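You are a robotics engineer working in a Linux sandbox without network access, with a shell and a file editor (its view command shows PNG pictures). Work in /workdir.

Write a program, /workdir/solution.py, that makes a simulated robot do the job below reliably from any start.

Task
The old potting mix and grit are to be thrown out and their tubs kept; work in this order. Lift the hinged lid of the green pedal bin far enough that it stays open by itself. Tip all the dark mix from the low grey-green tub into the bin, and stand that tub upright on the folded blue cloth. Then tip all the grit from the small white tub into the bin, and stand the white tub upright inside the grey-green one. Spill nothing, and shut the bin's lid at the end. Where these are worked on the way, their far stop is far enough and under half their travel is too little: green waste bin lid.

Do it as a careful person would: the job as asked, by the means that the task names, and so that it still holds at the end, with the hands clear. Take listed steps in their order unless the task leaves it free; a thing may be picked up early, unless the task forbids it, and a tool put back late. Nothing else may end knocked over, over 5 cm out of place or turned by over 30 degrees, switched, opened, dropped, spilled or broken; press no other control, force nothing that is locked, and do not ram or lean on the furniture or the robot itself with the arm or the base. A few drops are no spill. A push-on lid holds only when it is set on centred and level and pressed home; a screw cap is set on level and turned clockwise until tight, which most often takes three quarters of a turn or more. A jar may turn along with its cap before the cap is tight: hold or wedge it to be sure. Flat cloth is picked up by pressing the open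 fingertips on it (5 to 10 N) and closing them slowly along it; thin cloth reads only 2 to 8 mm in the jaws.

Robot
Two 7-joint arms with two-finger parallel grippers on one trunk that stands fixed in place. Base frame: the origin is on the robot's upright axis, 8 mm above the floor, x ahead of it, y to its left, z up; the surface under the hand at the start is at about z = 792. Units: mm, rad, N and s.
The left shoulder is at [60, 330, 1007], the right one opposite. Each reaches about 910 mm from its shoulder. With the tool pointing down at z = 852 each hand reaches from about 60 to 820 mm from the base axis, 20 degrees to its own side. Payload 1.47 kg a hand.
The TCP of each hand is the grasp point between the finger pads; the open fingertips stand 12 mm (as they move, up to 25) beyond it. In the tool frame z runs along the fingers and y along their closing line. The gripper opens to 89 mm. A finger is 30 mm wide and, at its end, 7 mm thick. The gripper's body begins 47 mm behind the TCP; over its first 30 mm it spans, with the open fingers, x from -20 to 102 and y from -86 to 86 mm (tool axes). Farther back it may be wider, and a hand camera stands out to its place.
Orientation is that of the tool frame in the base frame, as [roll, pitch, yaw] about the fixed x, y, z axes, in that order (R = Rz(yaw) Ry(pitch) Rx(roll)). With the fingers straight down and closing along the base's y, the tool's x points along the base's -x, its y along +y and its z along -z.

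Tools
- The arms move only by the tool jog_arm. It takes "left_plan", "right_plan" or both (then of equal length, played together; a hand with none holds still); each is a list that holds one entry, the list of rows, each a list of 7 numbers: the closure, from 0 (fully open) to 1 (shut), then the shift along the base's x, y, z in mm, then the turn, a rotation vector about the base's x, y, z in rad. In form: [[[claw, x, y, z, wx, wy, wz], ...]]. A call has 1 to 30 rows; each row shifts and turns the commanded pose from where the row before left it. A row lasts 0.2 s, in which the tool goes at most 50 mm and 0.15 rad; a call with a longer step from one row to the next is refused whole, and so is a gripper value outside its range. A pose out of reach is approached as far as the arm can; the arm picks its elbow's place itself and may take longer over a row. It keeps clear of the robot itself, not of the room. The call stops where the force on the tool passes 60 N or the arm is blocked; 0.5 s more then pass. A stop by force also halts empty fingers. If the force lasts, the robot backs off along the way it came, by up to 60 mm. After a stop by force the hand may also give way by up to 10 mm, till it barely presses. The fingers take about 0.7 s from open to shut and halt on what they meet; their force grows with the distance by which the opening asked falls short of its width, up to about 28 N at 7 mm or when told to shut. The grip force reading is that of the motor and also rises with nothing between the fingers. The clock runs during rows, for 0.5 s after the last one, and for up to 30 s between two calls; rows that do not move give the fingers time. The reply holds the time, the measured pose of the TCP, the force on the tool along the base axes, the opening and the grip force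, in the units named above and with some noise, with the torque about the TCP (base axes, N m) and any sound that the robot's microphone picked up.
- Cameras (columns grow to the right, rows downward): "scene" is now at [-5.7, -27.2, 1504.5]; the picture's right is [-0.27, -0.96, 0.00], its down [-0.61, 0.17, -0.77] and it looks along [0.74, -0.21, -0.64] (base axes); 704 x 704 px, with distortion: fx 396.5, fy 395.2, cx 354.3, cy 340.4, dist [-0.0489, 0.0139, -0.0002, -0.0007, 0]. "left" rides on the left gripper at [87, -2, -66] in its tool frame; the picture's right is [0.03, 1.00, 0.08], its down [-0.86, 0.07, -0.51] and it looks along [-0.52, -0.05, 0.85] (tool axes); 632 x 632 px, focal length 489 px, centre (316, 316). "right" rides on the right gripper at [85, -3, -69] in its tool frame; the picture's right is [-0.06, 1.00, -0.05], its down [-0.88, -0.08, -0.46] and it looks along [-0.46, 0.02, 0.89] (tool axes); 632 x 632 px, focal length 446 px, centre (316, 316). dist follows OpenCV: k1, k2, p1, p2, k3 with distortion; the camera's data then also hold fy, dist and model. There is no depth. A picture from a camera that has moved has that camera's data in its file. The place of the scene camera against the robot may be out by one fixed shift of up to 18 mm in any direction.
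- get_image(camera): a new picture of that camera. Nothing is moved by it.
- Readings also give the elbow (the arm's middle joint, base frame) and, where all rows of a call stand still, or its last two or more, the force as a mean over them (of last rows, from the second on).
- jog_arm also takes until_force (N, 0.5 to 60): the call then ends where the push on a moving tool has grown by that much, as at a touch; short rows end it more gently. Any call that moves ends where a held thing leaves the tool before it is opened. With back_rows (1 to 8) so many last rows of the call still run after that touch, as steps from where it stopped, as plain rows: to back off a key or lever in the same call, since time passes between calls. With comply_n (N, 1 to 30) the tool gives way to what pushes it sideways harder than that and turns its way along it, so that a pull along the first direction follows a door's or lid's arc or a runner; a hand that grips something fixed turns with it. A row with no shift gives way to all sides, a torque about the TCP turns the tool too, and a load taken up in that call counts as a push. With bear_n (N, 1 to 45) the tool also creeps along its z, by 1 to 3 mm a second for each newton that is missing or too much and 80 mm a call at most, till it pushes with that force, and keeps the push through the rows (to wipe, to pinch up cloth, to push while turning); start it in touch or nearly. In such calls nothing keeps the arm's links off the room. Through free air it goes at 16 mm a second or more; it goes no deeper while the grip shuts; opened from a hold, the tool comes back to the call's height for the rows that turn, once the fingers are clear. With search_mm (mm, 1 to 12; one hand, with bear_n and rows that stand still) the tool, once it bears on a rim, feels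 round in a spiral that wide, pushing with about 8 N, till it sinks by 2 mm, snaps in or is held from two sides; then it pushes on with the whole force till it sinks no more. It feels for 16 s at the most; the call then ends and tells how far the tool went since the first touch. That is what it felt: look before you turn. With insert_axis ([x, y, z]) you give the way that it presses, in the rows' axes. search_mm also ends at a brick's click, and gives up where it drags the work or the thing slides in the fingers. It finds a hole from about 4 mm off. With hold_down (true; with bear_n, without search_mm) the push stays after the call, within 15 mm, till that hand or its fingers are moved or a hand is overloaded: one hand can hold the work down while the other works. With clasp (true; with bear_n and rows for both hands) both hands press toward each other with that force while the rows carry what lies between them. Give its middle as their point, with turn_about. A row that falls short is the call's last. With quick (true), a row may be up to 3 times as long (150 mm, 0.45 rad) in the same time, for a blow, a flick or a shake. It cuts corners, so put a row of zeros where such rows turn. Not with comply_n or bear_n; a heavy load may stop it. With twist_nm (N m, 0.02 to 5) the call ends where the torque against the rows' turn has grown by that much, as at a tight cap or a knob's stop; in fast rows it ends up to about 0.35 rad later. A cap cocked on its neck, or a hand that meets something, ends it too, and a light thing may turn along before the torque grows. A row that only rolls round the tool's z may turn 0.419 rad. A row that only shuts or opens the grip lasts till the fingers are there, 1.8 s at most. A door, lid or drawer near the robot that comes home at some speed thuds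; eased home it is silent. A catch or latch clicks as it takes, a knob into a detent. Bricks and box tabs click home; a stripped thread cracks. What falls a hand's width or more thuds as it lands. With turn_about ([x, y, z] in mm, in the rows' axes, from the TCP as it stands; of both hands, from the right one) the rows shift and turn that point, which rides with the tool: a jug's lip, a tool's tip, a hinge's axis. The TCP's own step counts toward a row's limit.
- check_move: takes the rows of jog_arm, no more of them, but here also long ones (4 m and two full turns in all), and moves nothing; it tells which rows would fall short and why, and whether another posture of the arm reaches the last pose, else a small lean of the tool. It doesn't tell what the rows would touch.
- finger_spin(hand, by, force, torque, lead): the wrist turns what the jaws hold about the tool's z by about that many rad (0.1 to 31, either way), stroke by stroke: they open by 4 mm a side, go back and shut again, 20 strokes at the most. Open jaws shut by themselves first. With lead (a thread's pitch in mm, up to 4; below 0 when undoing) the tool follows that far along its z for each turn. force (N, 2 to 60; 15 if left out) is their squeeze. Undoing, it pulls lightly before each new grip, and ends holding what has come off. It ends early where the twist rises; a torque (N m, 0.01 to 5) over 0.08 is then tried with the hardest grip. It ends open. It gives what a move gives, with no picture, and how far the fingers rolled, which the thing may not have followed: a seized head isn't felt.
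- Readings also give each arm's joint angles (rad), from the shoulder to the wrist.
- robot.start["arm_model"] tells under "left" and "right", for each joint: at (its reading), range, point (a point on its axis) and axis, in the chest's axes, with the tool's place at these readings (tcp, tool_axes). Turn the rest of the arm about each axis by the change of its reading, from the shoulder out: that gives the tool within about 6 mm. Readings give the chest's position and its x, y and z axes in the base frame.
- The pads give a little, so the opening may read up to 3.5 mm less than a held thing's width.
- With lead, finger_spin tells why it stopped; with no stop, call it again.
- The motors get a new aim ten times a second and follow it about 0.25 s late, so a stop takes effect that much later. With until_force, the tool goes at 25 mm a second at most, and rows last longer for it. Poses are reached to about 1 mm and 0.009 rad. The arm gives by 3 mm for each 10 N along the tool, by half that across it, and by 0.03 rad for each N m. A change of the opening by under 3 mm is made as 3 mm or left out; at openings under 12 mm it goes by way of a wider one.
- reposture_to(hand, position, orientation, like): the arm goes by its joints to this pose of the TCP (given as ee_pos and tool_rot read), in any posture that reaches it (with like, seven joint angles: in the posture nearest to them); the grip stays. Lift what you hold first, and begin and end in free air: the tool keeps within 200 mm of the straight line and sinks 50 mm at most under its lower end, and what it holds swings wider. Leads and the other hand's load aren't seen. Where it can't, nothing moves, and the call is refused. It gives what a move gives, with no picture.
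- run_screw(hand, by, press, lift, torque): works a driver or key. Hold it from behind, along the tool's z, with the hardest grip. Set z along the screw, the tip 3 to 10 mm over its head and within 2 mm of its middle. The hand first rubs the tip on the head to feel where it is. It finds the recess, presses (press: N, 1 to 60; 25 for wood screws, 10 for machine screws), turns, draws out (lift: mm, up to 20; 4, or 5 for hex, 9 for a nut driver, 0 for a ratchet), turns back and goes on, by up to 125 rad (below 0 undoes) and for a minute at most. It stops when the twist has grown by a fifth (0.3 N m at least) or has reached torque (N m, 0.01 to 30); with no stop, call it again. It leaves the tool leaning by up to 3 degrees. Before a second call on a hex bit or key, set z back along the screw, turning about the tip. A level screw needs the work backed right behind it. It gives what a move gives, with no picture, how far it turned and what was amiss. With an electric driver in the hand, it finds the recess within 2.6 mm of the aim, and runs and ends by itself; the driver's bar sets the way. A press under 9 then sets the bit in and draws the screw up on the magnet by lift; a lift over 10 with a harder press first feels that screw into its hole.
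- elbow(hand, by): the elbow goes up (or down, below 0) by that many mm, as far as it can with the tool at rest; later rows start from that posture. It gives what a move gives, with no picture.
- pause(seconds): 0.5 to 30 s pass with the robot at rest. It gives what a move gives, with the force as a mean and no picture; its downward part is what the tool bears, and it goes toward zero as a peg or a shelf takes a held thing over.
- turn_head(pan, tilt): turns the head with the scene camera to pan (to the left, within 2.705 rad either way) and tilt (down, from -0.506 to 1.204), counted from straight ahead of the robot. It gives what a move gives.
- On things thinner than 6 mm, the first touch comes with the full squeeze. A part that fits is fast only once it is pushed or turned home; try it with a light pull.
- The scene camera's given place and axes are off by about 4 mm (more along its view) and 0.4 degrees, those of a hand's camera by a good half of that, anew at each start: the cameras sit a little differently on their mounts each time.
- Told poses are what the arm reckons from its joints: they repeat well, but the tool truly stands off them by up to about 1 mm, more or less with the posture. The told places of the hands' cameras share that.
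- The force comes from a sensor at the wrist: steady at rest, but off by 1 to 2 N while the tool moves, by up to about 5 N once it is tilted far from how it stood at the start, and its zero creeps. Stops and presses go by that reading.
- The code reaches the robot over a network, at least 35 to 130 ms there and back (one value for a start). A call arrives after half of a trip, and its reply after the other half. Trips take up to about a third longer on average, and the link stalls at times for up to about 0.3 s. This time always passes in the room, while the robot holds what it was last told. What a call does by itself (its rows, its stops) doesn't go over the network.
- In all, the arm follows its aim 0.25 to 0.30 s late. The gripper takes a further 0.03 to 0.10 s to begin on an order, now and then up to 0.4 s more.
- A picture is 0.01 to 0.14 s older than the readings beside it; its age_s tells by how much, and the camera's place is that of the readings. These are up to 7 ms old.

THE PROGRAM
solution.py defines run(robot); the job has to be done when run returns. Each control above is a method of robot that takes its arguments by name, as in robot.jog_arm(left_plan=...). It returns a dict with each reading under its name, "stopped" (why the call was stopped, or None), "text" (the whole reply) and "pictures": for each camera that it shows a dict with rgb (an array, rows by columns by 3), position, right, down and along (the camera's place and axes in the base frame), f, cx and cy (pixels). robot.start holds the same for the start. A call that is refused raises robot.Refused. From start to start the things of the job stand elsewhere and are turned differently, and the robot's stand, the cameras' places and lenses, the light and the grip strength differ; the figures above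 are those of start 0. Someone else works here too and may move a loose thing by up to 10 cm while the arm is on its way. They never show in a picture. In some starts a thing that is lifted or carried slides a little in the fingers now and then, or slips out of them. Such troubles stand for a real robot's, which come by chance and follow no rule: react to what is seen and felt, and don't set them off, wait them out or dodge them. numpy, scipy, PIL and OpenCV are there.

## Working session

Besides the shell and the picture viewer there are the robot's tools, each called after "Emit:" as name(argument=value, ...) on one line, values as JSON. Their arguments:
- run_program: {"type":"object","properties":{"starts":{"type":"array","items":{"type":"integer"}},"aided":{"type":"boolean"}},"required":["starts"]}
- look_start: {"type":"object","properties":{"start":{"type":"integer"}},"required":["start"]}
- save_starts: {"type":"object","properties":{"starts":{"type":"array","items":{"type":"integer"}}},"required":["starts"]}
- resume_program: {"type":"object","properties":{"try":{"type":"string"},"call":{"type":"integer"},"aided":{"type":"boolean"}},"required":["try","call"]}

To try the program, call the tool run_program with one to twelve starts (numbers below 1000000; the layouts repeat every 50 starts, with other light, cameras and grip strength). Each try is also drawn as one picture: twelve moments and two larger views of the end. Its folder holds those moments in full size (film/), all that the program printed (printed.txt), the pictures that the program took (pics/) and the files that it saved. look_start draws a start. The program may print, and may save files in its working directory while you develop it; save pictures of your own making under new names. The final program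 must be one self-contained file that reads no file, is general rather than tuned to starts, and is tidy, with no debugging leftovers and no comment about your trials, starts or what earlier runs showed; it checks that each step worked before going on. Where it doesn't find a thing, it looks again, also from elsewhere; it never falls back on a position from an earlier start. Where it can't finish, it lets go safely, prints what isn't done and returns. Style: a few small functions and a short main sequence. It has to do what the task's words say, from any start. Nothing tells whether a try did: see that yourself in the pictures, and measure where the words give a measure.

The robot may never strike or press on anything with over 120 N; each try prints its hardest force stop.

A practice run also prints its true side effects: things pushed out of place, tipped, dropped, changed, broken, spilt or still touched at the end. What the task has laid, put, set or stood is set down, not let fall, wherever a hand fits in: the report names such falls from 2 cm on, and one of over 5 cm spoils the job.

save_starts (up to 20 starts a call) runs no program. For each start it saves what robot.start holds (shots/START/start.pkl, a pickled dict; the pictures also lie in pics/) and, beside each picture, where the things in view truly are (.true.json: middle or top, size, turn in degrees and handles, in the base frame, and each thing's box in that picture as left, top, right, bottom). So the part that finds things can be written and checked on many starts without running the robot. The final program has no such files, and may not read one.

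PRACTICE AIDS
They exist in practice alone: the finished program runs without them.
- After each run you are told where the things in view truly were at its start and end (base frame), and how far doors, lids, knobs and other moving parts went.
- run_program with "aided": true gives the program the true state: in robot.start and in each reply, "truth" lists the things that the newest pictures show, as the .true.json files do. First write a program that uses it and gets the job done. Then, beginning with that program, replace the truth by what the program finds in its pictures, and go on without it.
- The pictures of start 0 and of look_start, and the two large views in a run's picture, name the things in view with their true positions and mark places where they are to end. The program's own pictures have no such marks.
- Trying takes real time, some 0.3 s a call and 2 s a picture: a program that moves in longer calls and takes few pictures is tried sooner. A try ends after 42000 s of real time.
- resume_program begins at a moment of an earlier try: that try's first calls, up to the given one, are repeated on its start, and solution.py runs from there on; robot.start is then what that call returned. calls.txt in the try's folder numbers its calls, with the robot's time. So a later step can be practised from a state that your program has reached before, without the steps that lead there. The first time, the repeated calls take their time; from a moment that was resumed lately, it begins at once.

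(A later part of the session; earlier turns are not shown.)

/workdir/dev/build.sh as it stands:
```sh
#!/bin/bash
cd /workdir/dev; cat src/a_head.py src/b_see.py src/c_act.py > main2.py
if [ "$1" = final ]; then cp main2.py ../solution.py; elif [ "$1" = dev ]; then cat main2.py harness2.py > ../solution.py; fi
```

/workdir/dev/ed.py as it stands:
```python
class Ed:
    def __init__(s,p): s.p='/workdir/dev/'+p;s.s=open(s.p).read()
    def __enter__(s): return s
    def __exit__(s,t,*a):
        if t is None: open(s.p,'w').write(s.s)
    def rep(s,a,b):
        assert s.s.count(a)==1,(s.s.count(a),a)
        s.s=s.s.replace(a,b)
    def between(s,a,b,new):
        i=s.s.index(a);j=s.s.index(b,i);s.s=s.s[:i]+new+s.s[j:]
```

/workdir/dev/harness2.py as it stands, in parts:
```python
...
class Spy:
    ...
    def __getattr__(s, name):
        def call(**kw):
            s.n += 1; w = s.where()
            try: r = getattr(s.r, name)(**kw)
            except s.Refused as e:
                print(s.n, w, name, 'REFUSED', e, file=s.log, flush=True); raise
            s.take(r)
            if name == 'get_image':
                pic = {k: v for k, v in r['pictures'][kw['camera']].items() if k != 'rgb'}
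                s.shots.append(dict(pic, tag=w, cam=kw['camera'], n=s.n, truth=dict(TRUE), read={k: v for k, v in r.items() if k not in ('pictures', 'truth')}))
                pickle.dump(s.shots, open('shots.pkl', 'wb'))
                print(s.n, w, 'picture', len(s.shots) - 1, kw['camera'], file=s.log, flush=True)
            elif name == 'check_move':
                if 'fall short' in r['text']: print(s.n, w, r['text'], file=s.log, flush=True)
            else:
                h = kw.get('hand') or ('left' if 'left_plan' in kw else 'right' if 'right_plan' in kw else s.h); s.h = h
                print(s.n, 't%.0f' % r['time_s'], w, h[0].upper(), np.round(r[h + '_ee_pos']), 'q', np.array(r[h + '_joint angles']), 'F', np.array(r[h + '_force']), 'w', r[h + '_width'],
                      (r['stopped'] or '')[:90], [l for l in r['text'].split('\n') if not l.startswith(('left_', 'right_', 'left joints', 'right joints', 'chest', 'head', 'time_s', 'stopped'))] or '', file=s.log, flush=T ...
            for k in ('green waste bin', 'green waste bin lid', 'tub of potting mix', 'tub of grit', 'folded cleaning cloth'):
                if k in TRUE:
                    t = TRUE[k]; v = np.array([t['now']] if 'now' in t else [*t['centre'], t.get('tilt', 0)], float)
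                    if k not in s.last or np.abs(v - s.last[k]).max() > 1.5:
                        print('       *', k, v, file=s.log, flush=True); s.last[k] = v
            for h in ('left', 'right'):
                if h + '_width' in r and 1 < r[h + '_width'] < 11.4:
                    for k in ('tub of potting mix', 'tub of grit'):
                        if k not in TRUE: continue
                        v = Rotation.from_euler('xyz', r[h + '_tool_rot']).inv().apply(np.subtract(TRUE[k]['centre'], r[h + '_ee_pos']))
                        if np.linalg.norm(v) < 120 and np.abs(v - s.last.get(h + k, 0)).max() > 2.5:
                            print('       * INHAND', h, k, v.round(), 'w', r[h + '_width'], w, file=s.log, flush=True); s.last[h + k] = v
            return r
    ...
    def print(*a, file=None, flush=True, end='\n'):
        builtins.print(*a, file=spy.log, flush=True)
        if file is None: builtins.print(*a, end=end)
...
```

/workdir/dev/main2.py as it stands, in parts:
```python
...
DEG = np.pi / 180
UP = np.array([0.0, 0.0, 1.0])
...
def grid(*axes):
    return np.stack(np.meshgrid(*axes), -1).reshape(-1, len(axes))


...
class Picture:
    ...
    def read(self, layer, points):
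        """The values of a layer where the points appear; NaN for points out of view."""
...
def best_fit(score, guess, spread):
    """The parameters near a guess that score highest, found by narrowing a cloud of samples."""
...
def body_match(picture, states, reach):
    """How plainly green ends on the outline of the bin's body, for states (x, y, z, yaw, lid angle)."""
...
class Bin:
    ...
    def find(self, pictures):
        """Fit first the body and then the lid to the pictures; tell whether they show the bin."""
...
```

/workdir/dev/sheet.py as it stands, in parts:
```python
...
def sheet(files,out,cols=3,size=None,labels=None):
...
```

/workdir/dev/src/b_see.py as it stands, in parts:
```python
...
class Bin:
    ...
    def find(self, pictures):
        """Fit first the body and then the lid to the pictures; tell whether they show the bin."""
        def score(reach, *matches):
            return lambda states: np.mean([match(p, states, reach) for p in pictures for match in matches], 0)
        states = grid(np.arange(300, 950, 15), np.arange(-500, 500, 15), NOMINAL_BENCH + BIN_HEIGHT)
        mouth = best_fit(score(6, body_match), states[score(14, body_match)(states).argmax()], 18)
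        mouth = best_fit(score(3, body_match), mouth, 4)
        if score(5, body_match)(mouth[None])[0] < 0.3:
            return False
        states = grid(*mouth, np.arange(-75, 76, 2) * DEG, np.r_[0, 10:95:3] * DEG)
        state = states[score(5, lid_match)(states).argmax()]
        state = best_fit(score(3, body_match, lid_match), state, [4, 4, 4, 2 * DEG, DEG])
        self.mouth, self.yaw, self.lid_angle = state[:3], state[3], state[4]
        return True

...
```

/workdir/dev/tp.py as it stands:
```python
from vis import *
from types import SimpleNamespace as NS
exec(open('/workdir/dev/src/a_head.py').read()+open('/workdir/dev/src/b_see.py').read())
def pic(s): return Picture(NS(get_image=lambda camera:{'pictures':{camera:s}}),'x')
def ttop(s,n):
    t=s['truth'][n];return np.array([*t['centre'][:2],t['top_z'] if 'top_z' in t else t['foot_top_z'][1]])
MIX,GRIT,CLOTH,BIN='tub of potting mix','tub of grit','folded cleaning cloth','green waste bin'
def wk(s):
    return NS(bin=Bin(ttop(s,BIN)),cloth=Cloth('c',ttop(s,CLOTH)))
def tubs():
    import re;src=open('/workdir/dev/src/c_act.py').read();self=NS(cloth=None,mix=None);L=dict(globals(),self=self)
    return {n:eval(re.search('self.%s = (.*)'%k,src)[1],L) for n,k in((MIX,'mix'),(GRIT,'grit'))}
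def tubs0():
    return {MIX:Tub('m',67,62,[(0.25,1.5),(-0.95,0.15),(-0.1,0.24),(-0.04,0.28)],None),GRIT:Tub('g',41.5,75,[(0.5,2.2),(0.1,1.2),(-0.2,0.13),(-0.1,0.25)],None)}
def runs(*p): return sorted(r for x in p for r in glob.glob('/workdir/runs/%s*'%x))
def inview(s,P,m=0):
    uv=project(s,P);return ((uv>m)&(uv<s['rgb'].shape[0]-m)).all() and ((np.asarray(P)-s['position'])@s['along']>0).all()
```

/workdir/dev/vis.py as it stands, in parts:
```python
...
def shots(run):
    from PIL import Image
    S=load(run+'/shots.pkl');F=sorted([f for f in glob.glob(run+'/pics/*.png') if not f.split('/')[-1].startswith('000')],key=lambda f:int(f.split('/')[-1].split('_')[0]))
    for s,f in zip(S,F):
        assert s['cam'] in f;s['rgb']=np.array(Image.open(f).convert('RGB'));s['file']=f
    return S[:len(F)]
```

```bash
cd /workdir/dev; for s in 52 63 53; do echo == $s; grep -B2 'Bin find' ../runs/014_start$s/log.txt | grep -E 'picture|Bin find' | cut -c1-140; done; for s in 56 58; do echo == $s; grep -E 'grains|Trouble' ../runs/014_start$s/log.txt; done; cat show.py; cat t4.py; ls
```

```text
== 52
4 open_bin:674>see_bin:468 picture 0 scene
   # Bin find (True, array([-8.6 , -6.21, 15.19]), 0.0, -0.1)
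11 open_bin:674>see_bin:465 picture 1 left
12 open_bin:674>see_bin:465 picture 2 right
   # Bin find (True, array([  4.74,   3.45, -20.04]), -57.0, 5.8)
18 open_bin:677>raise_lid:578 picture 3 left
19 open_bin:677>raise_lid:578 picture 4 right
   # Bin find (True, array([ 3.36,  1.81, -6.02]), 0.6, 0.0)
32 open_bin:674>see_bin:465 picture 7 left
33 open_bin:674>see_bin:465 picture 8 right
   # Bin find (True, array([ 2.5 ,  2.86, -2.  ]), -0.1, 2.4)
207 shut_bin:703>see_bin:465 picture 43 left
208 shut_bin:703>see_bin:465 picture 44 right
   # Bin find (True, array([ 2.93,  2.53, -2.48]), 0.0, 1.8)
226 shut_bin:703>see_bin:465 picture 47 left
227 shut_bin:703>see_bin:465 picture 48 right
   # Bin find (True, array([ 3.62,  2.29, -9.12]), 0.4, 0.8)
== 63
4 open_bin:674>see_bin:468 picture 0 scene
   # Bin find (True, array([ 0.27,  9.42, -4.25]), 0.7, 0.5)
10 open_bin:674>see_bin:465 picture 1 left
11 open_bin:674>see_bin:465 picture 2 right
   # Bin find (True, array([-2.12,  1.62,  3.54]), -0.3, -0.5)
17 open_bin:677>raise_lid:578 picture 3 left
18 open_bin:677>raise_lid:578 picture 4 right
   # Bin find (True, array([-7.  , -3.43,  7.97]), -0.1, -0.2)
29 open_bin:674>see_bin:465 picture 7 left
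30 open_bin:674>see_bin:465 picture 8 right
   # Bin find (True, array([0.1 , 0.93, 0.95]), 0.6, -3.4)
204 shut_bin:703>see_bin:465 picture 43 left
205 shut_bin:703>see_bin:465 picture 44 right
   # Bin find (True, array([-0.77,  1.18,  2.06]), 0.4, -3.6)
223 shut_bin:703>see_bin:465 picture 47 left
224 shut_bin:703>see_bin:465 picture 48 right
   # Bin find (True, array([-2.76,  1.21,  4.18]), -0.2, -0.5)
== 53
4 open_bin:674>see_bin:468 picture 0 scene
   # Bin find (True, array([10.16, -0.61,  5.79]), 0.3, 0.1)
11 open_bin:674>see_bin:465 picture 1 left
12 open_bin:674>see_bin:465 picture 2 right
   # Bin find (True, array([-4.62,  2.2 ,  8.22]), -0.0, -0.5)
18 open_bin:677>raise_lid:578 picture 3 left
19 open_bin:677>raise_lid:578 picture 4 right
   # Bin find (True, array([-4.31,  2.13,  6.78]), 0.3, -0.4)
30 open_bin:674>see_bin:465 picture 7 left
31 open_bin:674>see_bin:465 picture 8 right
   # Bin find (True, array([-4.85,  2.2 ,  7.53]), -0.2, -2.3)
187 shut_bin:703>see_bin:465 picture 40 left
188 shut_bin:703>see_bin:465 picture 41 right
   # Bin find (True, array([-4.46,  2.48,  7.58]), -0.2, -2.5)
206 shut_bin:703>see_bin:465 picture 44 left
207 shut_bin:703>see_bin:465 picture 45 right
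   # Bin find (True, array([-4.17,  3.  ,  7.72]), -0.7, -0.4)
== 56
   # Tub shows_grains (np.True_, 1.0)
   # Tub shows_grains (np.False_, 2.0)
   # Tub shows_grains (np.True_, 1.0)
   # Tub shows_grains (np.False_, 2.0)
== 58
   # Tub shows_grains (np.True_, 1.0)
   # Tub shows_grains (np.False_, 2.0)
   # Tub shows_grains (np.False_, 1.0)
from vis import *
S=shots(sys.argv[1]);idx=eval(sys.argv[4]) if len(sys.argv)>4 else range(len(S))
sheet([S[i]['rgb'] for i in idx],'/tmp/a.png',int(sys.argv[2]),int(sys.argv[3]),['%d %s %s'%(i,S[i]['cam'],S[i]['tag']) for i in idx])
from tp import *
ims=[];lab=[]
for r,i,n in eval(sys.argv[1]):
    s=shots('/workdir/runs/'+r)[i];t=tubs()[n];P=pic(s);c,top=t.sighting(P,wk(s));T=ttop(s,n)
    ims.append(draw(s,[circle(top,t.radius),circle(T,t.radius,24)],1));lab.append('%s %.2f true %.2f %s'%(r,c,t.rims_near(P,T)[1].mean(2).max()-.55,t.wall_looks(P,T[None])[0]))
sheet(ims,'/tmp/a.png',4,420,lab)
build.sh
e1.py
e2.py
e3.py
e4.py
ed.py
harness.py
harness2.py
ik1.py
lg.sh
lib0.py
lidtest.py
main1.py
main2.py
mock.py
mock1.py
mock2.py
p_head.py
p_see.py
pourtest.py
prof.py
sheet.py
show.py
slide.py
src
stubs.py
t1.py
t2.py
t3.py
t4.py
t5.py
tab.py
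tbin.py
tbin2.py
thand.py
tp.py
ttub.py
ttub2.py
ttub3.py
ttub4.py
vis.py
```

```bash
cd /workdir/dev; cat vis.py; cat > t6.py <<'E'
from tp import *
ims=[];lab=[]
for r,i in eval(sys.argv[1]):
    s=shots('/workdir/runs/'+r)[i];P=pic(s)
    ims+= [s['rgb'],np.uint8(np.dstack([P.green]*3)*255)];lab+=['%s %d'%(r,i),'']
sheet(ims,'/tmp/a.png',4,400,lab)
E
python t6.py "[('014_start52',1),('014_start52',2),('014_start63',3),('014_start63',4),('014_start53',1),('014_start53',2)]"
```

```text
import sys,json,glob;sys.path.insert(0,'/workdir/dev')
from lib0 import *
from sheet import sheet
def project(pic,P):
    d=(np.asarray(P,float)-pic['position'])@np.array([pic['right'],pic['down'],pic['along']]).T
    x,y=d[...,0]/d[...,2],d[...,1]/d[...,2]
    k1,k2,p1,p2,k3=pic.get('dist',np.zeros(5));r=x*x+y*y;g=1+r*(k1+r*(k2+r*k3))
    return np.stack([pic['cx']+pic['f']*(x*g+2*p1*x*y+p2*(r+2*x*x)),pic['cy']+pic.get('fy',pic['f'])*(y*g+p1*(r+2*y*y)+2*p2*x*y)],-1)
def circle(c,r,n=60):
    a=np.linspace(0,2*np.pi,n,endpoint=False);return np.array(c,float)+r*np.stack([np.cos(a),np.sin(a),0*a],-1)
def draw(pic,curves,s=2,gamma=1):
    im=cv2.resize(((pic['rgb']/255.)**gamma*255).astype(np.uint8),None,fx=s,fy=s,interpolation=cv2.INTER_CUBIC)
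    cols=[(255,0,0),(255,255,0),(0,255,255),(255,0,255),(255,255,255),(0,0,255)]
    for i,c in enumerate(curves):
        for u,v in project(pic,c).reshape(-1,2)*s:
            if abs(u)<1e4 and abs(v)<1e4: cv2.circle(im,(int(u),int(v)),1,cols[i%6],-1)
    return im
def load(f): return pickle.load(open(f,'rb'))
def start(s):
    return load(f'/workdir/shots/{s}/start.pkl'),{t['name']:t for t in json.load(open(f'/workdir/shots/{s}/pics/000_scene.true.json'))['things']}
def hit(pic,u,v,p0,n):
    d=np.array(pic['along'])+(u-pic['cx'])/pic['f']*np.array(pic['right'])+(v-pic['cy'])/pic['f']*np.array(pic['down'])
    return pic['position']+d*((np.array(p0)-pic['position'])@n)/(d@n)
def shots(run):
    from PIL import Image
    S=load(run+'/shots.pkl');F=sorted([f for f in glob.glob(run+'/pics/*.png') if not f.split('/')[-1].startswith('000')],key=lambda f:int(f.split('/')[-1].split('_')[0]))
    for s,f in zip(S,F):
        assert s['cam'] in f;s['rgb']=np.array(Image.open(f).convert('RGB'));s['file']=f
    return S[:len(F)]
```

View /tmp/a.png

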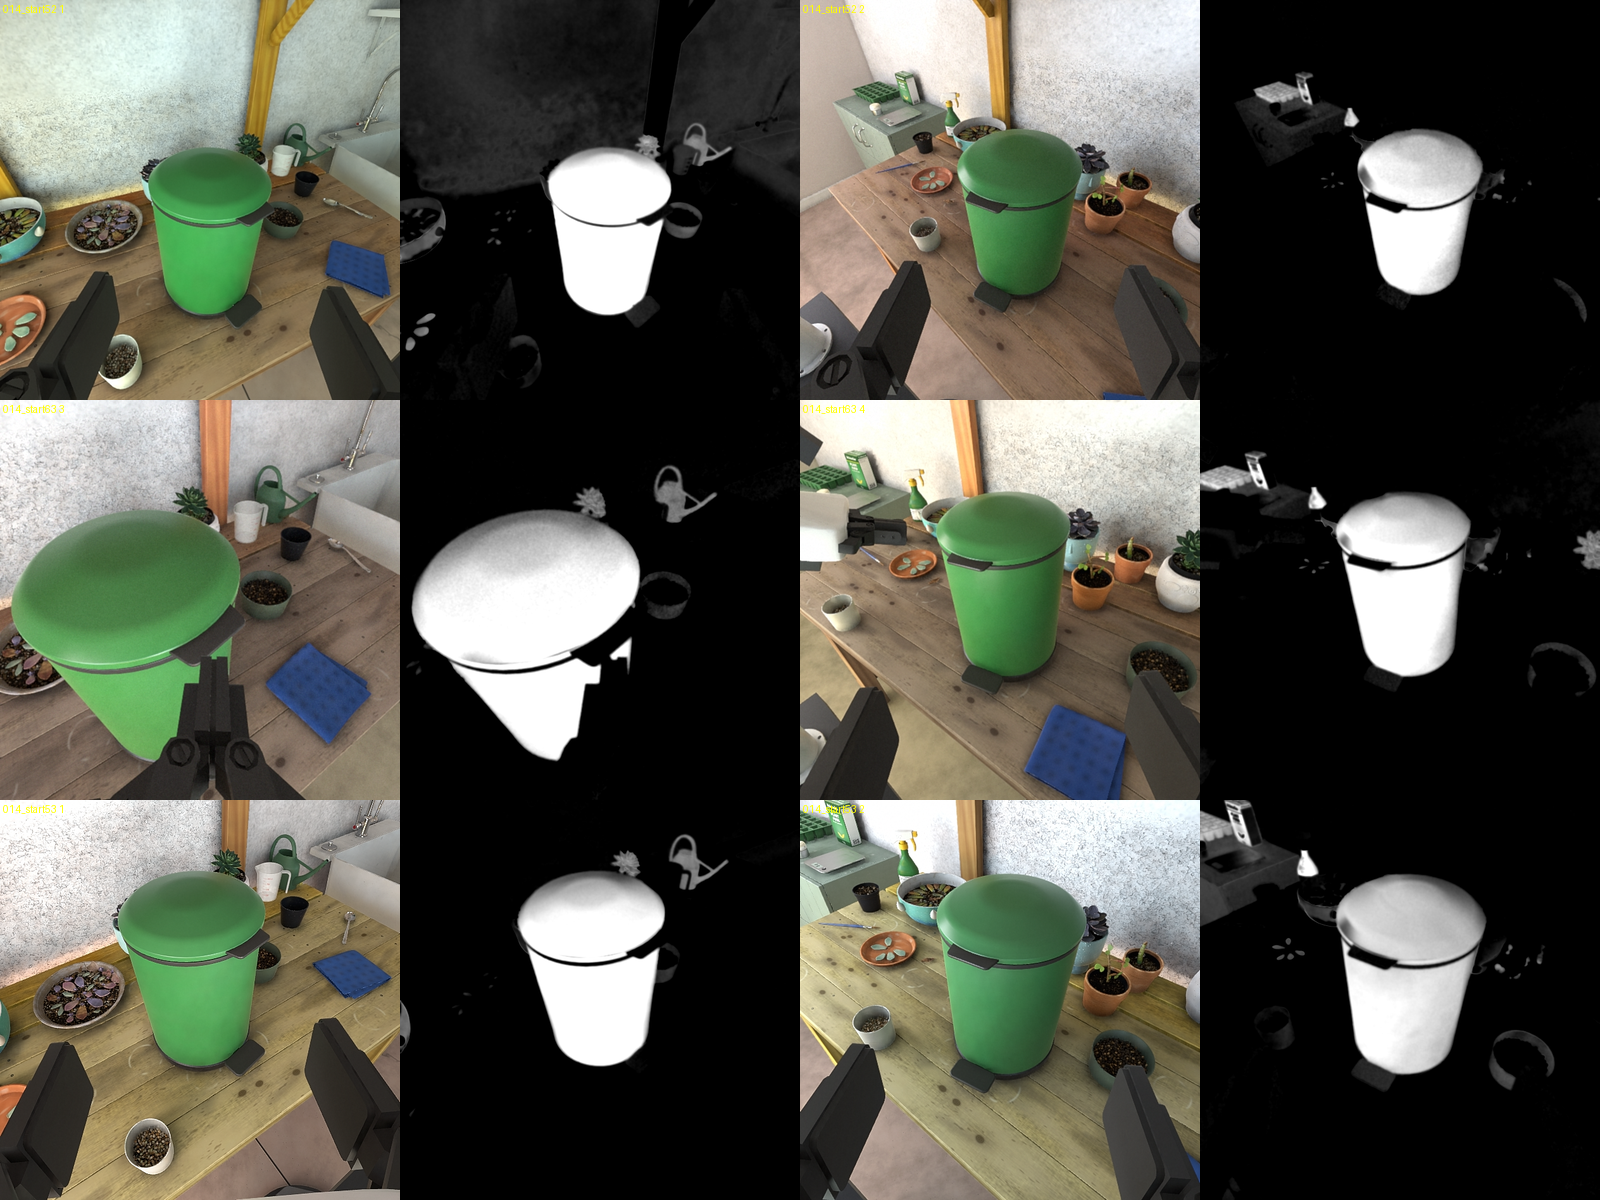

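```bash
cd /workdir/dev; cat > t7.py <<'E'
from tp import *
from multiprocessing import Pool
import time
def one(r):
    O=[];S=shots(r)
    for i,s in enumerate(S):
        if not ('see_bin' in s['tag'] or s['tag'].split('>')[-1].startswith('raise_lid')): continue
        if s['cam']=='scene': G=[s]
        elif s['cam']=='left' and S[i+1]['tag']==s['tag']: G=[s,S[i+1]]
        else: continue
        P=[pic(x) for x in G];T=G[-1]['truth'];tr=np.r_[ttop(G[-1],BIN),(T[BIN]['yaw']+90)*DEG,T['green waste bin lid']['now']*DEG]
        b=Bin();t0=time.time();ok=b.find(P);dt=time.time()-t0
        sc=lambda st:np.mean([m(p,st,3) for p in P for m in(body_match,lid_match)],0)
        ref=best_fit(sc,tr,[4,4,4,2*DEG,DEG]);st=np.r_[b.mouth,b.yaw,b.lid_angle] if ok else tr+99
        k=[1,1,1,1/DEG,1/DEG]
        O.append((r[-11:],i,len(G),round(tr[4]/DEG),(st-tr)*k,(ref-tr)*k,sc(np.array([st,ref])),dt))
    return O
O=sum(Pool(2).map(one,runs(*sys.argv[1:])),[])
np.set_printoptions(precision=2,suppress=True,linewidth=200)
for n in (1,2):
  for op in (0,1):
    o=[x for x in O if x[2]==n and (x[3]>40)==op]
    if not o: continue
    E=np.array([x[4] for x in o]);print('cams',n,'open',op,len(o),'mean',E.mean(0),'max',abs(E).max(0),'score',np.percentile([x[6][0] for x in o],[0,5,50]),'t',np.mean([x[7] for x in o]).round(2))
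    for x in sorted(o,key=lambda x:-np.linalg.norm(x[4]))[:4]: print('  err',*x[:7])
    for x in sorted(o,key=lambda x:x[6][0]-x[6][1])[:3]: print('  gap',*x[:7])
E
timeout 570 python t7.py 010 011 012 013 014
```

```text
cams 1 open 0 40 mean [-1.13  2.77  5.68  0.57  0.15] max [19.97 14.18 15.19  1.98  0.54] score [0.31 0.32 0.39] t 0.18
  err 013_start70 0 1 0 [-19.97  -2.34   8.6   -0.08  -0.  ] [-14.49  -2.25   4.45   0.99  -0.18] [0.49 0.47]
  err 011_start24 0 1 0 [12.52 14.18 -1.3   0.92 -0.02] [ 9.89 11.44  0.16  0.97  0.21] [0.32 0.3 ]
  err 014_start52 0 1 0 [-8.6  -6.21 15.19  0.01 -0.13] [-2.58 -5.6   6.54  0.06  0.79] [0.47 0.44]
  err 012_start29 0 1 0 [-12.07  11.17   6.99   1.89   0.46] [-12.12  11.16   6.91   1.85   0.48] [0.36 0.36]
  gap 014_start56 0 1 0 [ 3.37 -8.85  2.97  0.61  0.11] [ 2.95 -8.93  3.33  0.56  0.08] [0.48 0.48]
  gap 013_start62 0 1 0 [-3.44  3.55 -1.36  0.58  0.1 ] [-2.91  3.68 -1.81  0.7   0.12] [0.36 0.36]
  gap 013_start75 0 1 0 [-4.5  -7.98  8.89  0.31  0.08] [-5.17 -8.1   9.58  0.22  0.01] [0.35 0.35]
cams 2 open 0 120 mean [-0.68  0.85  1.34 -0.31  0.06] max [ 7.    4.44 20.04 57.05  5.85] score [0.32 0.36 0.44] t 0.4
  err 014_start52 1 2 0 [  4.74   3.45 -20.04 -57.05   5.85] [ 3.68  2.96 -8.39  1.19  0.71] [0.32 0.37]
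  err 014_start63 3 2 0 [-7.   -3.43  7.97 -0.06 -0.24] [-2.64 -0.94  3.71 -0.85 -0.31] [0.34 0.34]
  err 014_start52 47 2 0 [ 3.62  2.29 -9.12  0.4   0.79] [ 3.7   2.29 -9.49  0.36  0.85] [0.38 0.38]
  err 014_start53 1 2 0 [-4.62  2.2   8.22 -0.03 -0.51] [-4.58  2.22  7.99 -0.03 -0.46] [0.44 0.44]
  gap 014_start52 1 2 0 [  4.74   3.45 -20.04 -57.05   5.85] [ 3.68  2.96 -8.39  1.19  0.71] [0.32 0.37]
  gap 013_start67 3 2 0 [-1.47 -1.97  1.43  0.41  0.16] [-1.85 -1.93  1.83 -1.12  0.73] [0.35 0.36]
  gap 014_start63 3 2 0 [-7.   -3.43  7.97 -0.06 -0.24] [-2.64 -0.94  3.71 -0.85 -0.31] [0.34 0.34]
cams 2 open 1 99 mean [-0.42  1.37  2.14  0.12  0.33] max [4.91 3.86 7.58 1.23 4.28] score [0.34 0.37 0.42] t 0.38
  err 014_start53 7 2 94 [-4.85  2.2   7.53 -0.17 -2.3 ] [-4.67  2.19  7.36 -0.14 -2.27] [0.41 0.41]
  err 014_start53 40 2 94 [-4.46  2.48  7.58 -0.22 -2.54] [-4.79  2.45  7.59 -0.26 -1.69] [0.41 0.4 ]
  err 013_start54 5 2 94 [ 4.2   1.11 -3.93 -0.13  4.28] [ 4.21  1.04 -3.78 -0.25  4.39] [0.42 0.42]
  err 013_start62 5 2 94 [-0.61 -2.92  6.37  0.28  1.7 ] [-0.41 -2.9   6.33  0.28  1.59] [0.48 0.48]
  gap 012_start34 38 2 94 [0.02 1.75 2.65 0.73 0.07] [-0.43  1.74  3.07  0.14  4.82] [0.4  0.42]
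  gap 013_start54 38 2 94 [ 3.88  1.22 -3.89 -0.28  2.99] [ 3.89  1.13 -3.96 -0.28  3.83] [0.42 0.43]
  gap 013_start59 5 2 94 [ 0.51 -1.17  0.93 -1.07  1.2 ] [ 0.06 -1.21  1.1  -0.93  1.72] [0.42 0.42]
```

```bash
cd /workdir/dev; python - <<'E'
from ed import Ed
with Ed('src/b_see.py') as e:
    e.rep('''        states = grid(*mouth, np.arange(-75, 76, 2) * DEG, np.r_[0, 10:95:3] * DEG)
        state = states[score(5, lid_match)(states).argmax()]''','''        states = grid(*mouth[:2], mouth[2] + np.r_[-21:22:7], np.r_[-75:76:3] * DEG, np.r_[0, 10:95:3] * DEG)
        state = states[score(5, body_match, lid_match)(states).argmax()]''')
E
timeout 570 python t7.py 010 011 012 013 014
```

```text
cams 1 open 0 40 mean [-1.07  2.78  5.63  0.57  0.15] max [19.93 14.36 14.78  1.98  0.58] score [0.31 0.32 0.39] t 0.78
  err 013_start70 0 1 0 [-19.93  -2.34   8.67   0.08  -0.06] [-14.49  -2.25   4.45   0.99  -0.18] [0.49 0.47]
  err 011_start24 0 1 0 [13.21 14.36 -1.74  0.97 -0.07] [ 9.89 11.44  0.16  0.97  0.21] [0.32 0.3 ]
  err 014_start52 0 1 0 [-8.3  -6.14 14.78  0.   -0.06] [-2.58 -5.6   6.54  0.06  0.79] [0.47 0.44]
  err 012_start29 0 1 0 [-12.18  11.16   6.94   1.84   0.54] [-12.12  11.16   6.91   1.85   0.48] [0.36 0.36]
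  gap 012_start37 0 1 0 [-6.54 -7.11  2.7   0.29  0.05] [-6.95 -7.2   3.05  0.18  0.07] [0.49 0.49]
  gap 012_start35 0 1 0 [-11.75   6.15  11.45   0.09  -0.25] [-11.61   6.04  10.85   0.15  -0.11] [0.4 0.4]
  gap 013_start67 0 1 0 [-6.88  5.53  0.45  0.45  0.23] [-6.86  5.54  0.43  0.58  0.2 ] [0.34 0.34]
cams 2 open 0 120 mean [-0.68  0.85  1.43  0.16  0.02] max [7.   4.44 9.47 2.   0.97] score [0.32 0.37 0.44] t 1.37
  err 014_start63 3 2 0 [-7.   -3.43  7.97 -0.06 -0.24] [-2.64 -0.94  3.71 -0.85 -0.31] [0.34 0.34]
  err 014_start52 47 2 0 [ 3.72  2.29 -9.47  0.42  0.84] [ 3.7   2.29 -9.49  0.36  0.85] [0.38 0.38]
  err 014_start52 1 2 0 [ 3.71  2.93 -8.53  1.21  0.75] [ 3.68  2.96 -8.39  1.19  0.71] [0.37 0.37]
  err 014_start53 1 2 0 [-4.62  2.2   8.22 -0.03 -0.51] [-4.58  2.22  7.99 -0.03 -0.46] [0.44 0.44]
  gap 014_start63 3 2 0 [-7.   -3.43  7.97 -0.06 -0.24] [-2.64 -0.94  3.71 -0.85 -0.31] [0.34 0.34]
  gap 014_start67 3 2 0 [-1.53 -2.06  0.81 -0.66  0.57] [-1.8  -1.93  1.28 -0.88  0.67] [0.36 0.36]
  gap 013_start25 3 2 0 [-2.46  2.11  6.76 -0.15 -0.19] [-2.56  2.11  6.99 -0.1  -0.25] [0.39 0.39]
cams 2 open 1 99 mean [-0.43  1.35  2.15  0.13  0.33] max [4.94 3.83 7.58 1.23 3.96] score [0.34 0.37 0.42] t 1.29
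  err 014_start53 7 2 94 [-4.85  2.2   7.53 -0.17 -2.3 ] [-4.67  2.19  7.36 -0.14 -2.27] [0.41 0.41]
  err 014_start53 40 2 94 [-4.46  2.48  7.58 -0.22 -2.54] [-4.79  2.45  7.59 -0.26 -1.69] [0.41 0.4 ]
  err 013_start62 5 2 94 [-0.57 -2.89  6.42  0.28  1.69] [-0.41 -2.9   6.33  0.28  1.59] [0.48 0.48]
  err 013_start54 38 2 94 [ 4.02  1.07 -4.13 -0.18  3.92] [ 3.89  1.13 -3.96 -0.28  3.83] [0.43 0.43]
  gap 012_start34 38 2 94 [0.02 1.75 2.65 0.73 0.07] [-0.43  1.74  3.07  0.14  4.82] [0.4  0.42]
  gap 011_start23 38 2 94 [-0.09  0.99  1.02 -0.06  2.47] [-0.23  1.56  1.69 -0.18  2.89] [0.38 0.38]
  gap 012_start36 32 2 94 [1.13 3.83 1.71 0.32 2.73] [0.74 3.9  1.92 0.24 3.39] [0.44 0.44]
```

```bash
cd /workdir/dev; cat > t8.py <<'E'
from tp import *
from multiprocessing import Pool
def one(r):
    O=[];S=shots(r)
    for i,s in enumerate(S):
        if not ('see_bin' in s['tag'] or s['tag'].split('>')[-1].startswith('raise_lid')): continue
        if s['cam']=='scene': G=[s]
        elif s['cam']=='left' and S[i+1]['tag']==s['tag']: G=[s,S[i+1]]
        else: continue
        P=[pic(x) for x in G];m=ttop(G[-1],BIN)
        m=best_fit(lambda st:np.mean([body_match(p,st,3) for p in P],0),m,6)
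        g=[np.nanmedian(p.read(p.green,m-np.linspace(100,250,9)[:,None]*UP)) for p in P]
        O.append(('scene' if len(G)==1 else 'raise' if 'raise' in s['tag'] else 'see',r[-11:],i,round(np.mean([body_match(p,m[None],5) for p in P]),2),round(min(g),2)))
    return O
O=sum(Pool(2).map(one,runs(*sys.argv[1:])),[])
for k in('scene','see','raise'):
    o=[x for x in O if x[0]==k];print(k,np.percentile([x[3] for x in o],[0,5,50]),np.percentile([x[4] for x in o],[0,5,50]),[x[1:3] for x in sorted(o,key=lambda x:x[3])[:3]])
E
timeout 570 python t8.py 010 011 012 013 014; ./build.sh dev
```

```text
scene [0.49 0.55 0.63] [0.82 0.93 1.  ] [('014_start63', 0), ('012_start34', 0), ('014_start67', 0)]
see [0.5  0.57 0.68] [0.   0.94 1.  ] [('014_start63', 1), ('014_start52', 1), ('011_start25', 1)]
raise [0.42 0.45 0.54] [0.   0.06 1.  ] [('014_start63', 3), ('011_start24', 3), ('011_start25', 3)]
```

Emit:
run_program(starts=[68,69,71,72,73,74,77,79,80,81,82,83], aided=true)

```text
start 68: the program ran to its end; ended at 400 s after 246 calls; force stops 0; side effects: none; picture: runs/015_start68/film.png
truly, at the start (base frame, mm): green waste bin lid middle [607.0, -1.0, 1164.0], turned to -0.0 degrees (shut 0.0, open 94.0); tub of potting mix middle [763.0, -332.0, 832.0], turned -112.0 degrees; green waste bin middle [608.0, -1.0, 973.0], turned -83.0 degrees; folded cleaning cloth middle [516.0, -372.0, 810.0]; tub of grit middle [543.0, 254.0, 838.0], turned -51.0 degrees; soil tub top [763.0, -332.0, 805.0], turned -112.0 degrees
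truly, at the end (base frame, mm): green waste bin lid middle [608.0, -4.0, 1164.0], turned to -0.0 degrees (shut 0.0, open 94.0); tub of potting mix middle [525.0, -369.0, 845.0], turned -128.0 degrees; green waste bin middle [609.0, -4.0, 973.0], turned -82.0 degrees; folded cleaning cloth middle [517.0, -372.0, 808.0]; tub of grit middle [528.0, -373.0, 856.0], turned -106.0 degrees; soil tub top [525.0, -369.0, 818.0], turned -128.0 degrees
truly, parts that move: green waste bin lid turns from 0 (shut) to 94 (open) degrees: -0 at the start, -0 to 94 on the way, -0 at the end; green waste bin pedal turns from 0 (shut) to 6 (open) degrees: -0 at the start, -0 to -0 on the way, -0 at the end
Done.
bin=6.34 yaw=0.43 lid=0.53 shift=1.79 -body=-0.68 blue=5.95 whit=5.69 grey=4.77 -still=-0.69 follow=5.96 pours=2

start 69: the program ran to its end; ended at 297 s after 187 calls; force stops 0; side effects: none; picture: runs/015_start69/film.png
truly, at the start (base frame, mm): green waste bin lid middle [634.0, 38.0, 1171.0], turned to -0.0 degrees (shut 0.0, open 94.0); tub of potting mix middle [735.0, -347.0, 839.0], turned -39.0 degrees; green waste bin middle [635.0, 38.0, 980.0], turned -106.0 degrees; folded cleaning cloth middle [480.0, -238.0, 817.0]; tub of grit middle [502.0, 343.0, 845.0], turned 133.0 degrees; soil tub top [735.0, -347.0, 811.0], turned -39.0 degrees
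truly, at the end (base frame, mm): green waste bin lid middle [634.0, 38.0, 1171.0], turned to -0.0 degrees (shut 0.0, open 94.0); tub of potting mix middle [489.0, -238.0, 852.0], turned -35.0 degrees; green waste bin middle [635.0, 38.0, 980.0], turned -106.0 degrees; folded cleaning cloth middle [480.0, -237.0, 815.0]; tub of grit middle [495.0, -238.0, 862.0], turned 81.0 degrees; soil tub top [489.0, -238.0, 825.0], turned -35.0 degrees
truly, parts that move: green waste bin lid turns from 0 (shut) to 94 (open) degrees: -0 at the start, -0 to 94 on the way, -0 at the end; green waste bin pedal turns from 0 (shut) to 6 (open) degrees: -0 at the start, -0 to -0 on the way, -0 at the end
Done.
bin=5.61 yaw=0.2 lid=2.79 shift=1.33 -body=-0.62 blue=3.78 grey=5.27 whit=3.82 -still=-0.75 follow=4.83 pours=1

start 71: the program ran to its end; ended at 397 s after 245 calls; force stops 0; side effects: none; picture: runs/015_start71/film.png
truly, at the start (base frame, mm): green waste bin lid middle [590.0, 117.0, 1157.0], turned to -0.0 degrees (shut 0.0, open 94.0); tub of potting mix middle [805.0, -296.0, 825.0], turned 89.0 degrees; green waste bin middle [591.0, 117.0, 966.0], turned -99.0 degrees; folded cleaning cloth middle [508.0, -271.0, 803.0]; tub of grit middle [408.0, 489.0, 831.0], turned -41.0 degrees
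truly, at the end (base frame, mm): green waste bin lid middle [590.0, 118.0, 1157.0], turned to -0.0 degrees (shut 0.0, open 94.0); tub of potting mix middle [517.0, -263.0, 838.0], turned 84.0 degrees; green waste bin middle [591.0, 118.0, 966.0], turned -99.0 degrees; folded cleaning cloth middle [509.0, -271.0, 801.0]; tub of grit middle [520.0, -262.0, 849.0], turned -113.0 degrees; soil tub top [517.0, -263.0, 811.0], turned 84.0 degrees
truly, parts that move: green waste bin lid turns from 0 (shut) to 94 (open) degrees: -0 at the start, -0 to 94 on the way, -0 at the end; green waste bin pedal turns from 0 (shut) to 6 (open) degrees: -0 at the start, -0 to -0 on the way, -0 at the end
Done.
bin=3.5 yaw=0.14 lid=3.15 shift=2.21 -body=-0.62 blue=7.19 whit=3.15 grey=4.33 -still=-0.67 follow=3.58 pours=2

start 72: the program ran to its end; ended at 299 s after 186 calls; force stops 0; side effects: none; picture: runs/015_start72/film.png
truly, at the start (base frame, mm): green waste bin lid middle [646.0, 66.0, 1157.0], turned to -0.0 degrees (shut 0.0, open 94.0); tub of potting mix middle [693.0, -203.0, 825.0], turned 127.0 degrees; green waste bin middle [647.0, 66.0, 966.0], turned -77.0 degrees; folded cleaning cloth middle [468.0, -316.0, 803.0]; tub of grit middle [489.0, 433.0, 831.0], turned -119.0 degrees; soil tub top [693.0, -203.0, 797.0], turned 127.0 degrees
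truly, at the end (base frame, mm): green waste bin lid middle [648.0, 66.0, 1157.0], turned to -0.0 degrees (shut 0.0, open 94.0); tub of potting mix middle [489.0, -323.0, 838.0], turned 115.0 degrees; green waste bin middle [649.0, 66.0, 966.0], turned -78.0 degrees; folded cleaning cloth middle [469.0, -316.0, 801.0]; tub of grit middle [490.0, -323.0, 849.0], turned -173.0 degrees; soil tub top [489.0, -323.0, 811.0], turned 115.0 degrees
truly, parts that move: green waste bin lid turns from 0 (shut) to 94 (open) degrees: -0 at the start, -0 to 94 on the way, -0 at the end; green waste bin pedal turns from 0 (shut) to 6 (open) degrees: -0 at the start, -0 to -0 on the way, -0 at the end
Done.
bin=4.41 yaw=1.87 lid=0.66 shift=6.93 -body=-0.62 blue=7.54 grey=4.28 whit=4.09 -still=-0.66 follow=3.89 pours=1

start 73: the program ran to its end; ended at 381 s after 249 calls; force stops 0; side effects: none; picture: runs/015_start73/film.png
truly, at the start (base frame, mm): green waste bin lid middle [568.0, 46.0, 1162.0], turned to -0.0 degrees (shut 0.0, open 94.0); tub of potting mix middle [700.0, -299.0, 830.0], turned -85.0 degrees; green waste bin middle [569.0, 46.0, 971.0], turned -73.0 degrees; folded cleaning cloth middle [394.0, -276.0, 808.0]; tub of grit middle [503.0, 566.0, 836.0], turned -129.0 degrees; soil tub top [700.0, -299.0, 802.0], turned -85.0 degrees
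truly, at the end (base frame, mm): green waste bin lid middle [570.0, 45.0, 1162.0], turned to -0.0 degrees (shut 0.0, open 94.0); tub of potting mix middle [396.0, -276.0, 843.0], turned -49.0 degrees; green waste bin middle [571.0, 45.0, 971.0], turned -73.0 degrees; folded cleaning cloth middle [394.0, -276.0, 806.0]; tub of grit middle [395.0, -277.0, 854.0], turned 99.0 degrees
truly, parts that move: green waste bin lid turns from 0 (shut) to 94 (open) degrees: -0 at the start, -0 to 94 on the way, -0 at the end; green waste bin pedal turns from 0 (shut) to 6 (open) degrees: -0 at the start, -0 to -0 on the way, -0 at the end
Trouble: the tub is not in the fingers
Done.
bin=5.63 yaw=1.06 lid=1.81 shift=6.57 -body=-0.63 blue=5.19 grey=1.84 whit=5.48 -still=-0.71 follow=4.18 pours=2

start 74: the program ran to its end; ended at 416 s after 244 calls; force stops 0; side effects: none; picture: runs/015_start74/film.png
truly, at the start (base frame, mm): green waste bin lid middle [676.0, 76.0, 1171.0], turned to -0.0 degrees (shut 0.0, open 94.0); tub of potting mix middle [808.0, -171.0, 839.0], turned 176.0 degrees; green waste bin middle [677.0, 76.0, 981.0], turned -69.0 degrees; folded cleaning cloth middle [602.0, -406.0, 818.0]; tub of grit middle [545.0, 433.0, 846.0], turned -85.0 degrees
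truly, at the end (base frame, mm): green waste bin lid middle [679.0, 74.0, 1171.0], turned to -0.0 degrees (shut 0.0, open 94.0); tub of potting mix middle [608.0, -402.0, 853.0], turned 145.0 degrees; green waste bin middle [680.0, 74.0, 981.0], turned -70.0 degrees; folded cleaning cloth middle [603.0, -406.0, 816.0]; tub of grit middle [617.0, -410.0, 864.0], turned -149.0 degrees; soil tub top [608.0, -402.0, 826.0], turned 145.0 degrees
truly, parts that move: green waste bin lid turns from 0 (shut) to 94 (open) degrees: -0 at the start, -0 to 94 on the way, -0 at the end; green waste bin pedal turns from 0 (shut) to 6 (open) degrees: -0 at the start, -0 to -0 on the way, -0 at the end
Done.
bin=8.01 yaw=0.7 lid=0.36 shift=4.08 -body=-0.58 blue=7.28 whit=4.33 grey=5.93 -still=-0.8 follow=6.65 pours=2

start 77: the program ran to its end; ended at 313 s after 187 calls; force stops 0; side effects: none; picture: runs/015_start77/film.png
truly, at the start (base frame, mm): green waste bin lid middle [626.0, 49.0, 1167.0], turned to -0.0 degrees (shut 0.0, open 94.0); tub of potting mix middle [806.0, -277.0, 835.0], turned -131.0 degrees; green waste bin middle [627.0, 49.0, 976.0], turned -86.0 degrees; folded cleaning cloth middle [504.0, -428.0, 813.0]; tub of grit middle [436.0, 382.0, 841.0], turned -142.0 degrees
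truly, at the end (base frame, mm): green waste bin lid middle [628.0, 47.0, 1167.0], turned to -0.0 degrees (shut 0.0, open 94.0); tub of potting mix middle [509.0, -437.0, 848.0], turned -152.0 degrees; green waste bin middle [629.0, 47.0, 976.0], turned -87.0 degrees; folded cleaning cloth middle [504.0, -428.0, 811.0]; tub of grit middle [514.0, -444.0, 860.0], turned 137.0 degrees; soil tub top [509.0, -437.0, 821.0], turned -152.0 degrees
truly, parts that move: green waste bin lid turns from 0 (shut) to 94 (open) degrees: -0 at the start, -0 to 94 on the way, -0 at the end; green waste bin pedal turns from 0 (shut) to 6 (open) degrees: -0 at the start, -0 to -0 on the way, -0 at the end
Done.
bin=7.99 yaw=0.81 lid=0.97 shift=3.71 -body=-0.54 blue=8.71 grey=3.18 whit=7.94 -still=-0.7 follow=5.22 pours=1

start 79: the program ran to its end; ended at 316 s after 187 calls; force stops 0; side effects: none; picture: runs/015_start79/film.png
truly, at the start (base frame, mm): green waste bin lid middle [616.0, 24.0, 1164.0], turned to -0.0 degrees (shut 0.0, open 94.0); tub of potting mix middle [706.0, -263.0, 832.0], turned -29.0 degrees; green waste bin middle [617.0, 24.0, 973.0], turned -108.0 degrees; folded cleaning cloth middle [575.0, -478.0, 810.0]; tub of grit middle [505.0, 411.0, 838.0], turned -131.0 degrees; soil tub top [706.0, -263.0, 805.0], turned -29.0 degrees
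truly, at the end (base frame, mm): green waste bin lid middle [616.0, 25.0, 1164.0], turned to -0.0 degrees (shut 0.0, open 94.0); tub of potting mix middle [580.0, -479.0, 847.0], turned -52.0 degrees; green waste bin middle [617.0, 24.0, 973.0], turned -107.0 degrees; folded cleaning cloth middle [575.0, -478.0, 809.0]; tub of grit middle [581.0, -480.0, 857.0], turned 143.0 degrees; soil tub top [581.0, -479.0, 820.0], turned -52.0 degrees
truly, parts that move: green waste bin lid turns from 0 (shut) to 94 (open) degrees: -0 at the start, -0 to 94 on the way, -0 at the end; green waste bin pedal turns from 0 (shut) to 6 (open) degrees: -0 at the start, -0 to -0 on the way, -0 at the end
Done.
bin=3.69 yaw=0.63 lid=0.21 shift=3.23 -body=-0.62 blue=6.91 grey=2.57 whit=2.69 -still=-0.77 follow=3.25 pours=1

start 80: the program ran to its end; ended at 55 s after 57 calls; force stops 0; side effects: none; picture: runs/015_start80/film.png
truly, at the start (base frame, mm): green waste bin lid middle [649.0, 35.0, 1169.0], turned to -0.0 degrees (shut 0.0, open 94.0); tub of potting mix middle [766.0, -220.0, 837.0], turned 145.0 degrees; green waste bin middle [649.0, 35.0, 978.0], turned -67.0 degrees; folded cleaning cloth middle [545.0, -389.0, 815.0]; tub of grit middle [624.0, 314.0, 843.0], turned 73.0 degrees; soil tub top [766.0, -220.0, 810.0], turned 145.0 degrees
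truly, at the end (base frame, mm): green waste bin lid middle [786.0, 92.0, 1280.0], turned to 94.0 degrees (shut 0.0, open 94.0); tub of potting mix middle [766.0, -220.0, 837.0], turned 145.0 degrees; green waste bin middle [649.0, 35.0, 978.0], turned -67.0 degrees; folded cleaning cloth middle [545.0, -389.0, 815.0]; tub of grit middle [624.0, 314.0, 843.0], turned 73.0 degrees; soil tub top [766.0, -220.0, 810.0], turned 145.0 degrees
truly, parts that move: green waste bin lid turns from 0 (shut) to 94 (open) degrees: -0 at the start, -0 to 94 on the way, 94 at the end; green waste bin pedal turns from 0 (shut) to 6 (open) degrees: -0 at the start, -0 to -0 on the way, -0 at the end
Trouble: a pose is out of the left arm's reach
Trouble: a pose is out of the left arm's reach
Trouble: a pose is out of the left arm's reach
Trouble: a pose is out of the left arm's reach
Trouble: a pose is out of the left arm's reach
Trouble: a pose is out of the left arm's reach
Trouble: a pose is out of the left arm's reach
Trouble: a pose is out of the left arm's reach
Not done: tip out the grey-green tub and stand it on the cloth; tip out the white tub and stand it in the grey-green one; shut the bin
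bin=4.83 yaw=0.81 lid=1.16 shift=5.51 -body=-0.6

start 81: the program ran to its end; ended at 355 s after 224 calls; force stops 0; side effects: none; picture: runs/015_start81/film.png
truly, at the start (base frame, mm): green waste bin lid middle [610.0, 133.0, 1170.0], turned to -0.0 degrees (shut 0.0, open 94.0); tub of potting mix middle [708.0, -179.0, 838.0], turned 57.0 degrees; green waste bin middle [611.0, 133.0, 979.0], turned -64.0 degrees; folded cleaning cloth middle [475.0, -195.0, 816.0]; tub of grit middle [508.0, 493.0, 844.0], turned -95.0 degrees; soil tub top [708.0, -179.0, 811.0], turned 57.0 degrees
truly, at the end (base frame, mm): green waste bin lid middle [611.0, 132.0, 1170.0], turned to -0.0 degrees (shut 0.0, open 94.0); tub of potting mix middle [485.0, -187.0, 851.0], turned 38.0 degrees; green waste bin middle [612.0, 133.0, 979.0], turned -64.0 degrees; folded cleaning cloth middle [475.0, -195.0, 815.0]; tub of grit middle [489.0, -188.0, 862.0], turned -148.0 degrees; soil tub top [485.0, -187.0, 824.0], turned 38.0 degrees
truly, parts that move: green waste bin lid turns from 0 (shut) to 94 (open) degrees: -0 at the start, -0 to 94 on the way, -0 at the end; green waste bin pedal turns from 0 (shut) to 6 (open) degrees: -0 at the start, -0 to -0 on the way, -0 at the end
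Done.
bin=5.76 yaw=0.47 lid=1.01 shift=2.93 -body=-0.56 blue=2.22 grey=4.3 whit=5.03 -still=-0.69 follow=4.31 pours=2

start 82: the program ran to its end; ended at 463 s after 285 calls; force stops 0; side effects: none; picture: runs/015_start82/film.png
truly, at the start (base frame, mm): green waste bin lid middle [582.0, 2.0, 1160.0], turned to -0.0 degrees (shut 0.0, open 94.0); tub of potting mix middle [637.0, -273.0, 828.0], turned -94.0 degrees; green waste bin middle [583.0, 2.0, 969.0], turned -106.0 degrees; folded cleaning cloth middle [393.0, -419.0, 806.0]; tub of grit middle [414.0, 331.0, 834.0], turned -164.0 degrees; soil tub top [637.0, -273.0, 801.0], turned -94.0 degrees
truly, at the end (base frame, mm): green waste bin lid middle [582.0, 3.0, 1160.0], turned to -0.0 degrees (shut 0.0, open 94.0); tub of potting mix middle [396.0, -413.0, 841.0], turned -91.0 degrees; green waste bin middle [583.0, 2.0, 969.0], turned -105.0 degrees; folded cleaning cloth middle [394.0, -419.0, 804.0]; tub of grit middle [395.0, -415.0, 852.0], turned 93.0 degrees; soil tub top [397.0, -414.0, 814.0], turned -91.0 degrees
truly, parts that move: green waste bin lid turns from 0 (shut) to 94 (open) degrees: -0 at the start, -0 to 94 on the way, -0 at the end; green waste bin pedal turns from 0 (shut) to 6 (open) degrees: -0 at the start, -0 to -0 on the way, -0 at the end
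Trouble: the white tub is no longer where it was seen
Done.
bin=5.46 yaw=1.16 lid=1.05 shift=6.49 -body=-0.64 blue=6.96 grey=3.67 whit=3.88 -still=-0.5 follow=6 pours=2

start 83: the program ran to its end; ended at 360 s after 226 calls; force stops 0; side effects: none; picture: runs/015_start83/film.png
truly, at the start (base frame, mm): green waste bin lid middle [567.0, 47.0, 1165.0], turned to -0.0 degrees (shut 0.0, open 94.0); tub of potting mix middle [691.0, -271.0, 833.0], turned 95.0 degrees; green waste bin middle [568.0, 47.0, 974.0], turned -78.0 degrees; folded cleaning cloth middle [350.0, -399.0, 811.0]; tub of grit middle [477.0, 270.0, 839.0], turned -74.0 degrees; soil tub top [691.0, -271.0, 805.0], turned 95.0 degrees
truly, at the end (base frame, mm): green waste bin lid middle [568.0, 46.0, 1165.0], turned to -0.0 degrees (shut 0.0, open 94.0); tub of potting mix middle [360.0, -392.0, 846.0], turned 106.0 degrees; green waste bin middle [569.0, 46.0, 974.0], turned -78.0 degrees; folded cleaning cloth middle [350.0, -398.0, 809.0]; tub of grit middle [361.0, -397.0, 856.0], turned 162.0 degrees; soil tub top [360.0, -392.0, 819.0], turned 106.0 degrees
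truly, parts that move: green waste bin lid turns from 0 (shut) to 94 (open) degrees: -0 at the start, -0 to 94 on the way, -0 at the end; green waste bin pedal turns from 0 (shut) to 6 (open) degrees: -0 at the start, -0 to -0 on the way, -0 at the end
Done.
bin=3.47 yaw=0.39 lid=0.78 shift=1.68 -body=-0.69 blue=9.28 grey=4.98 whit=3.78 -still=-0.7 follow=2.76 pours=2
```

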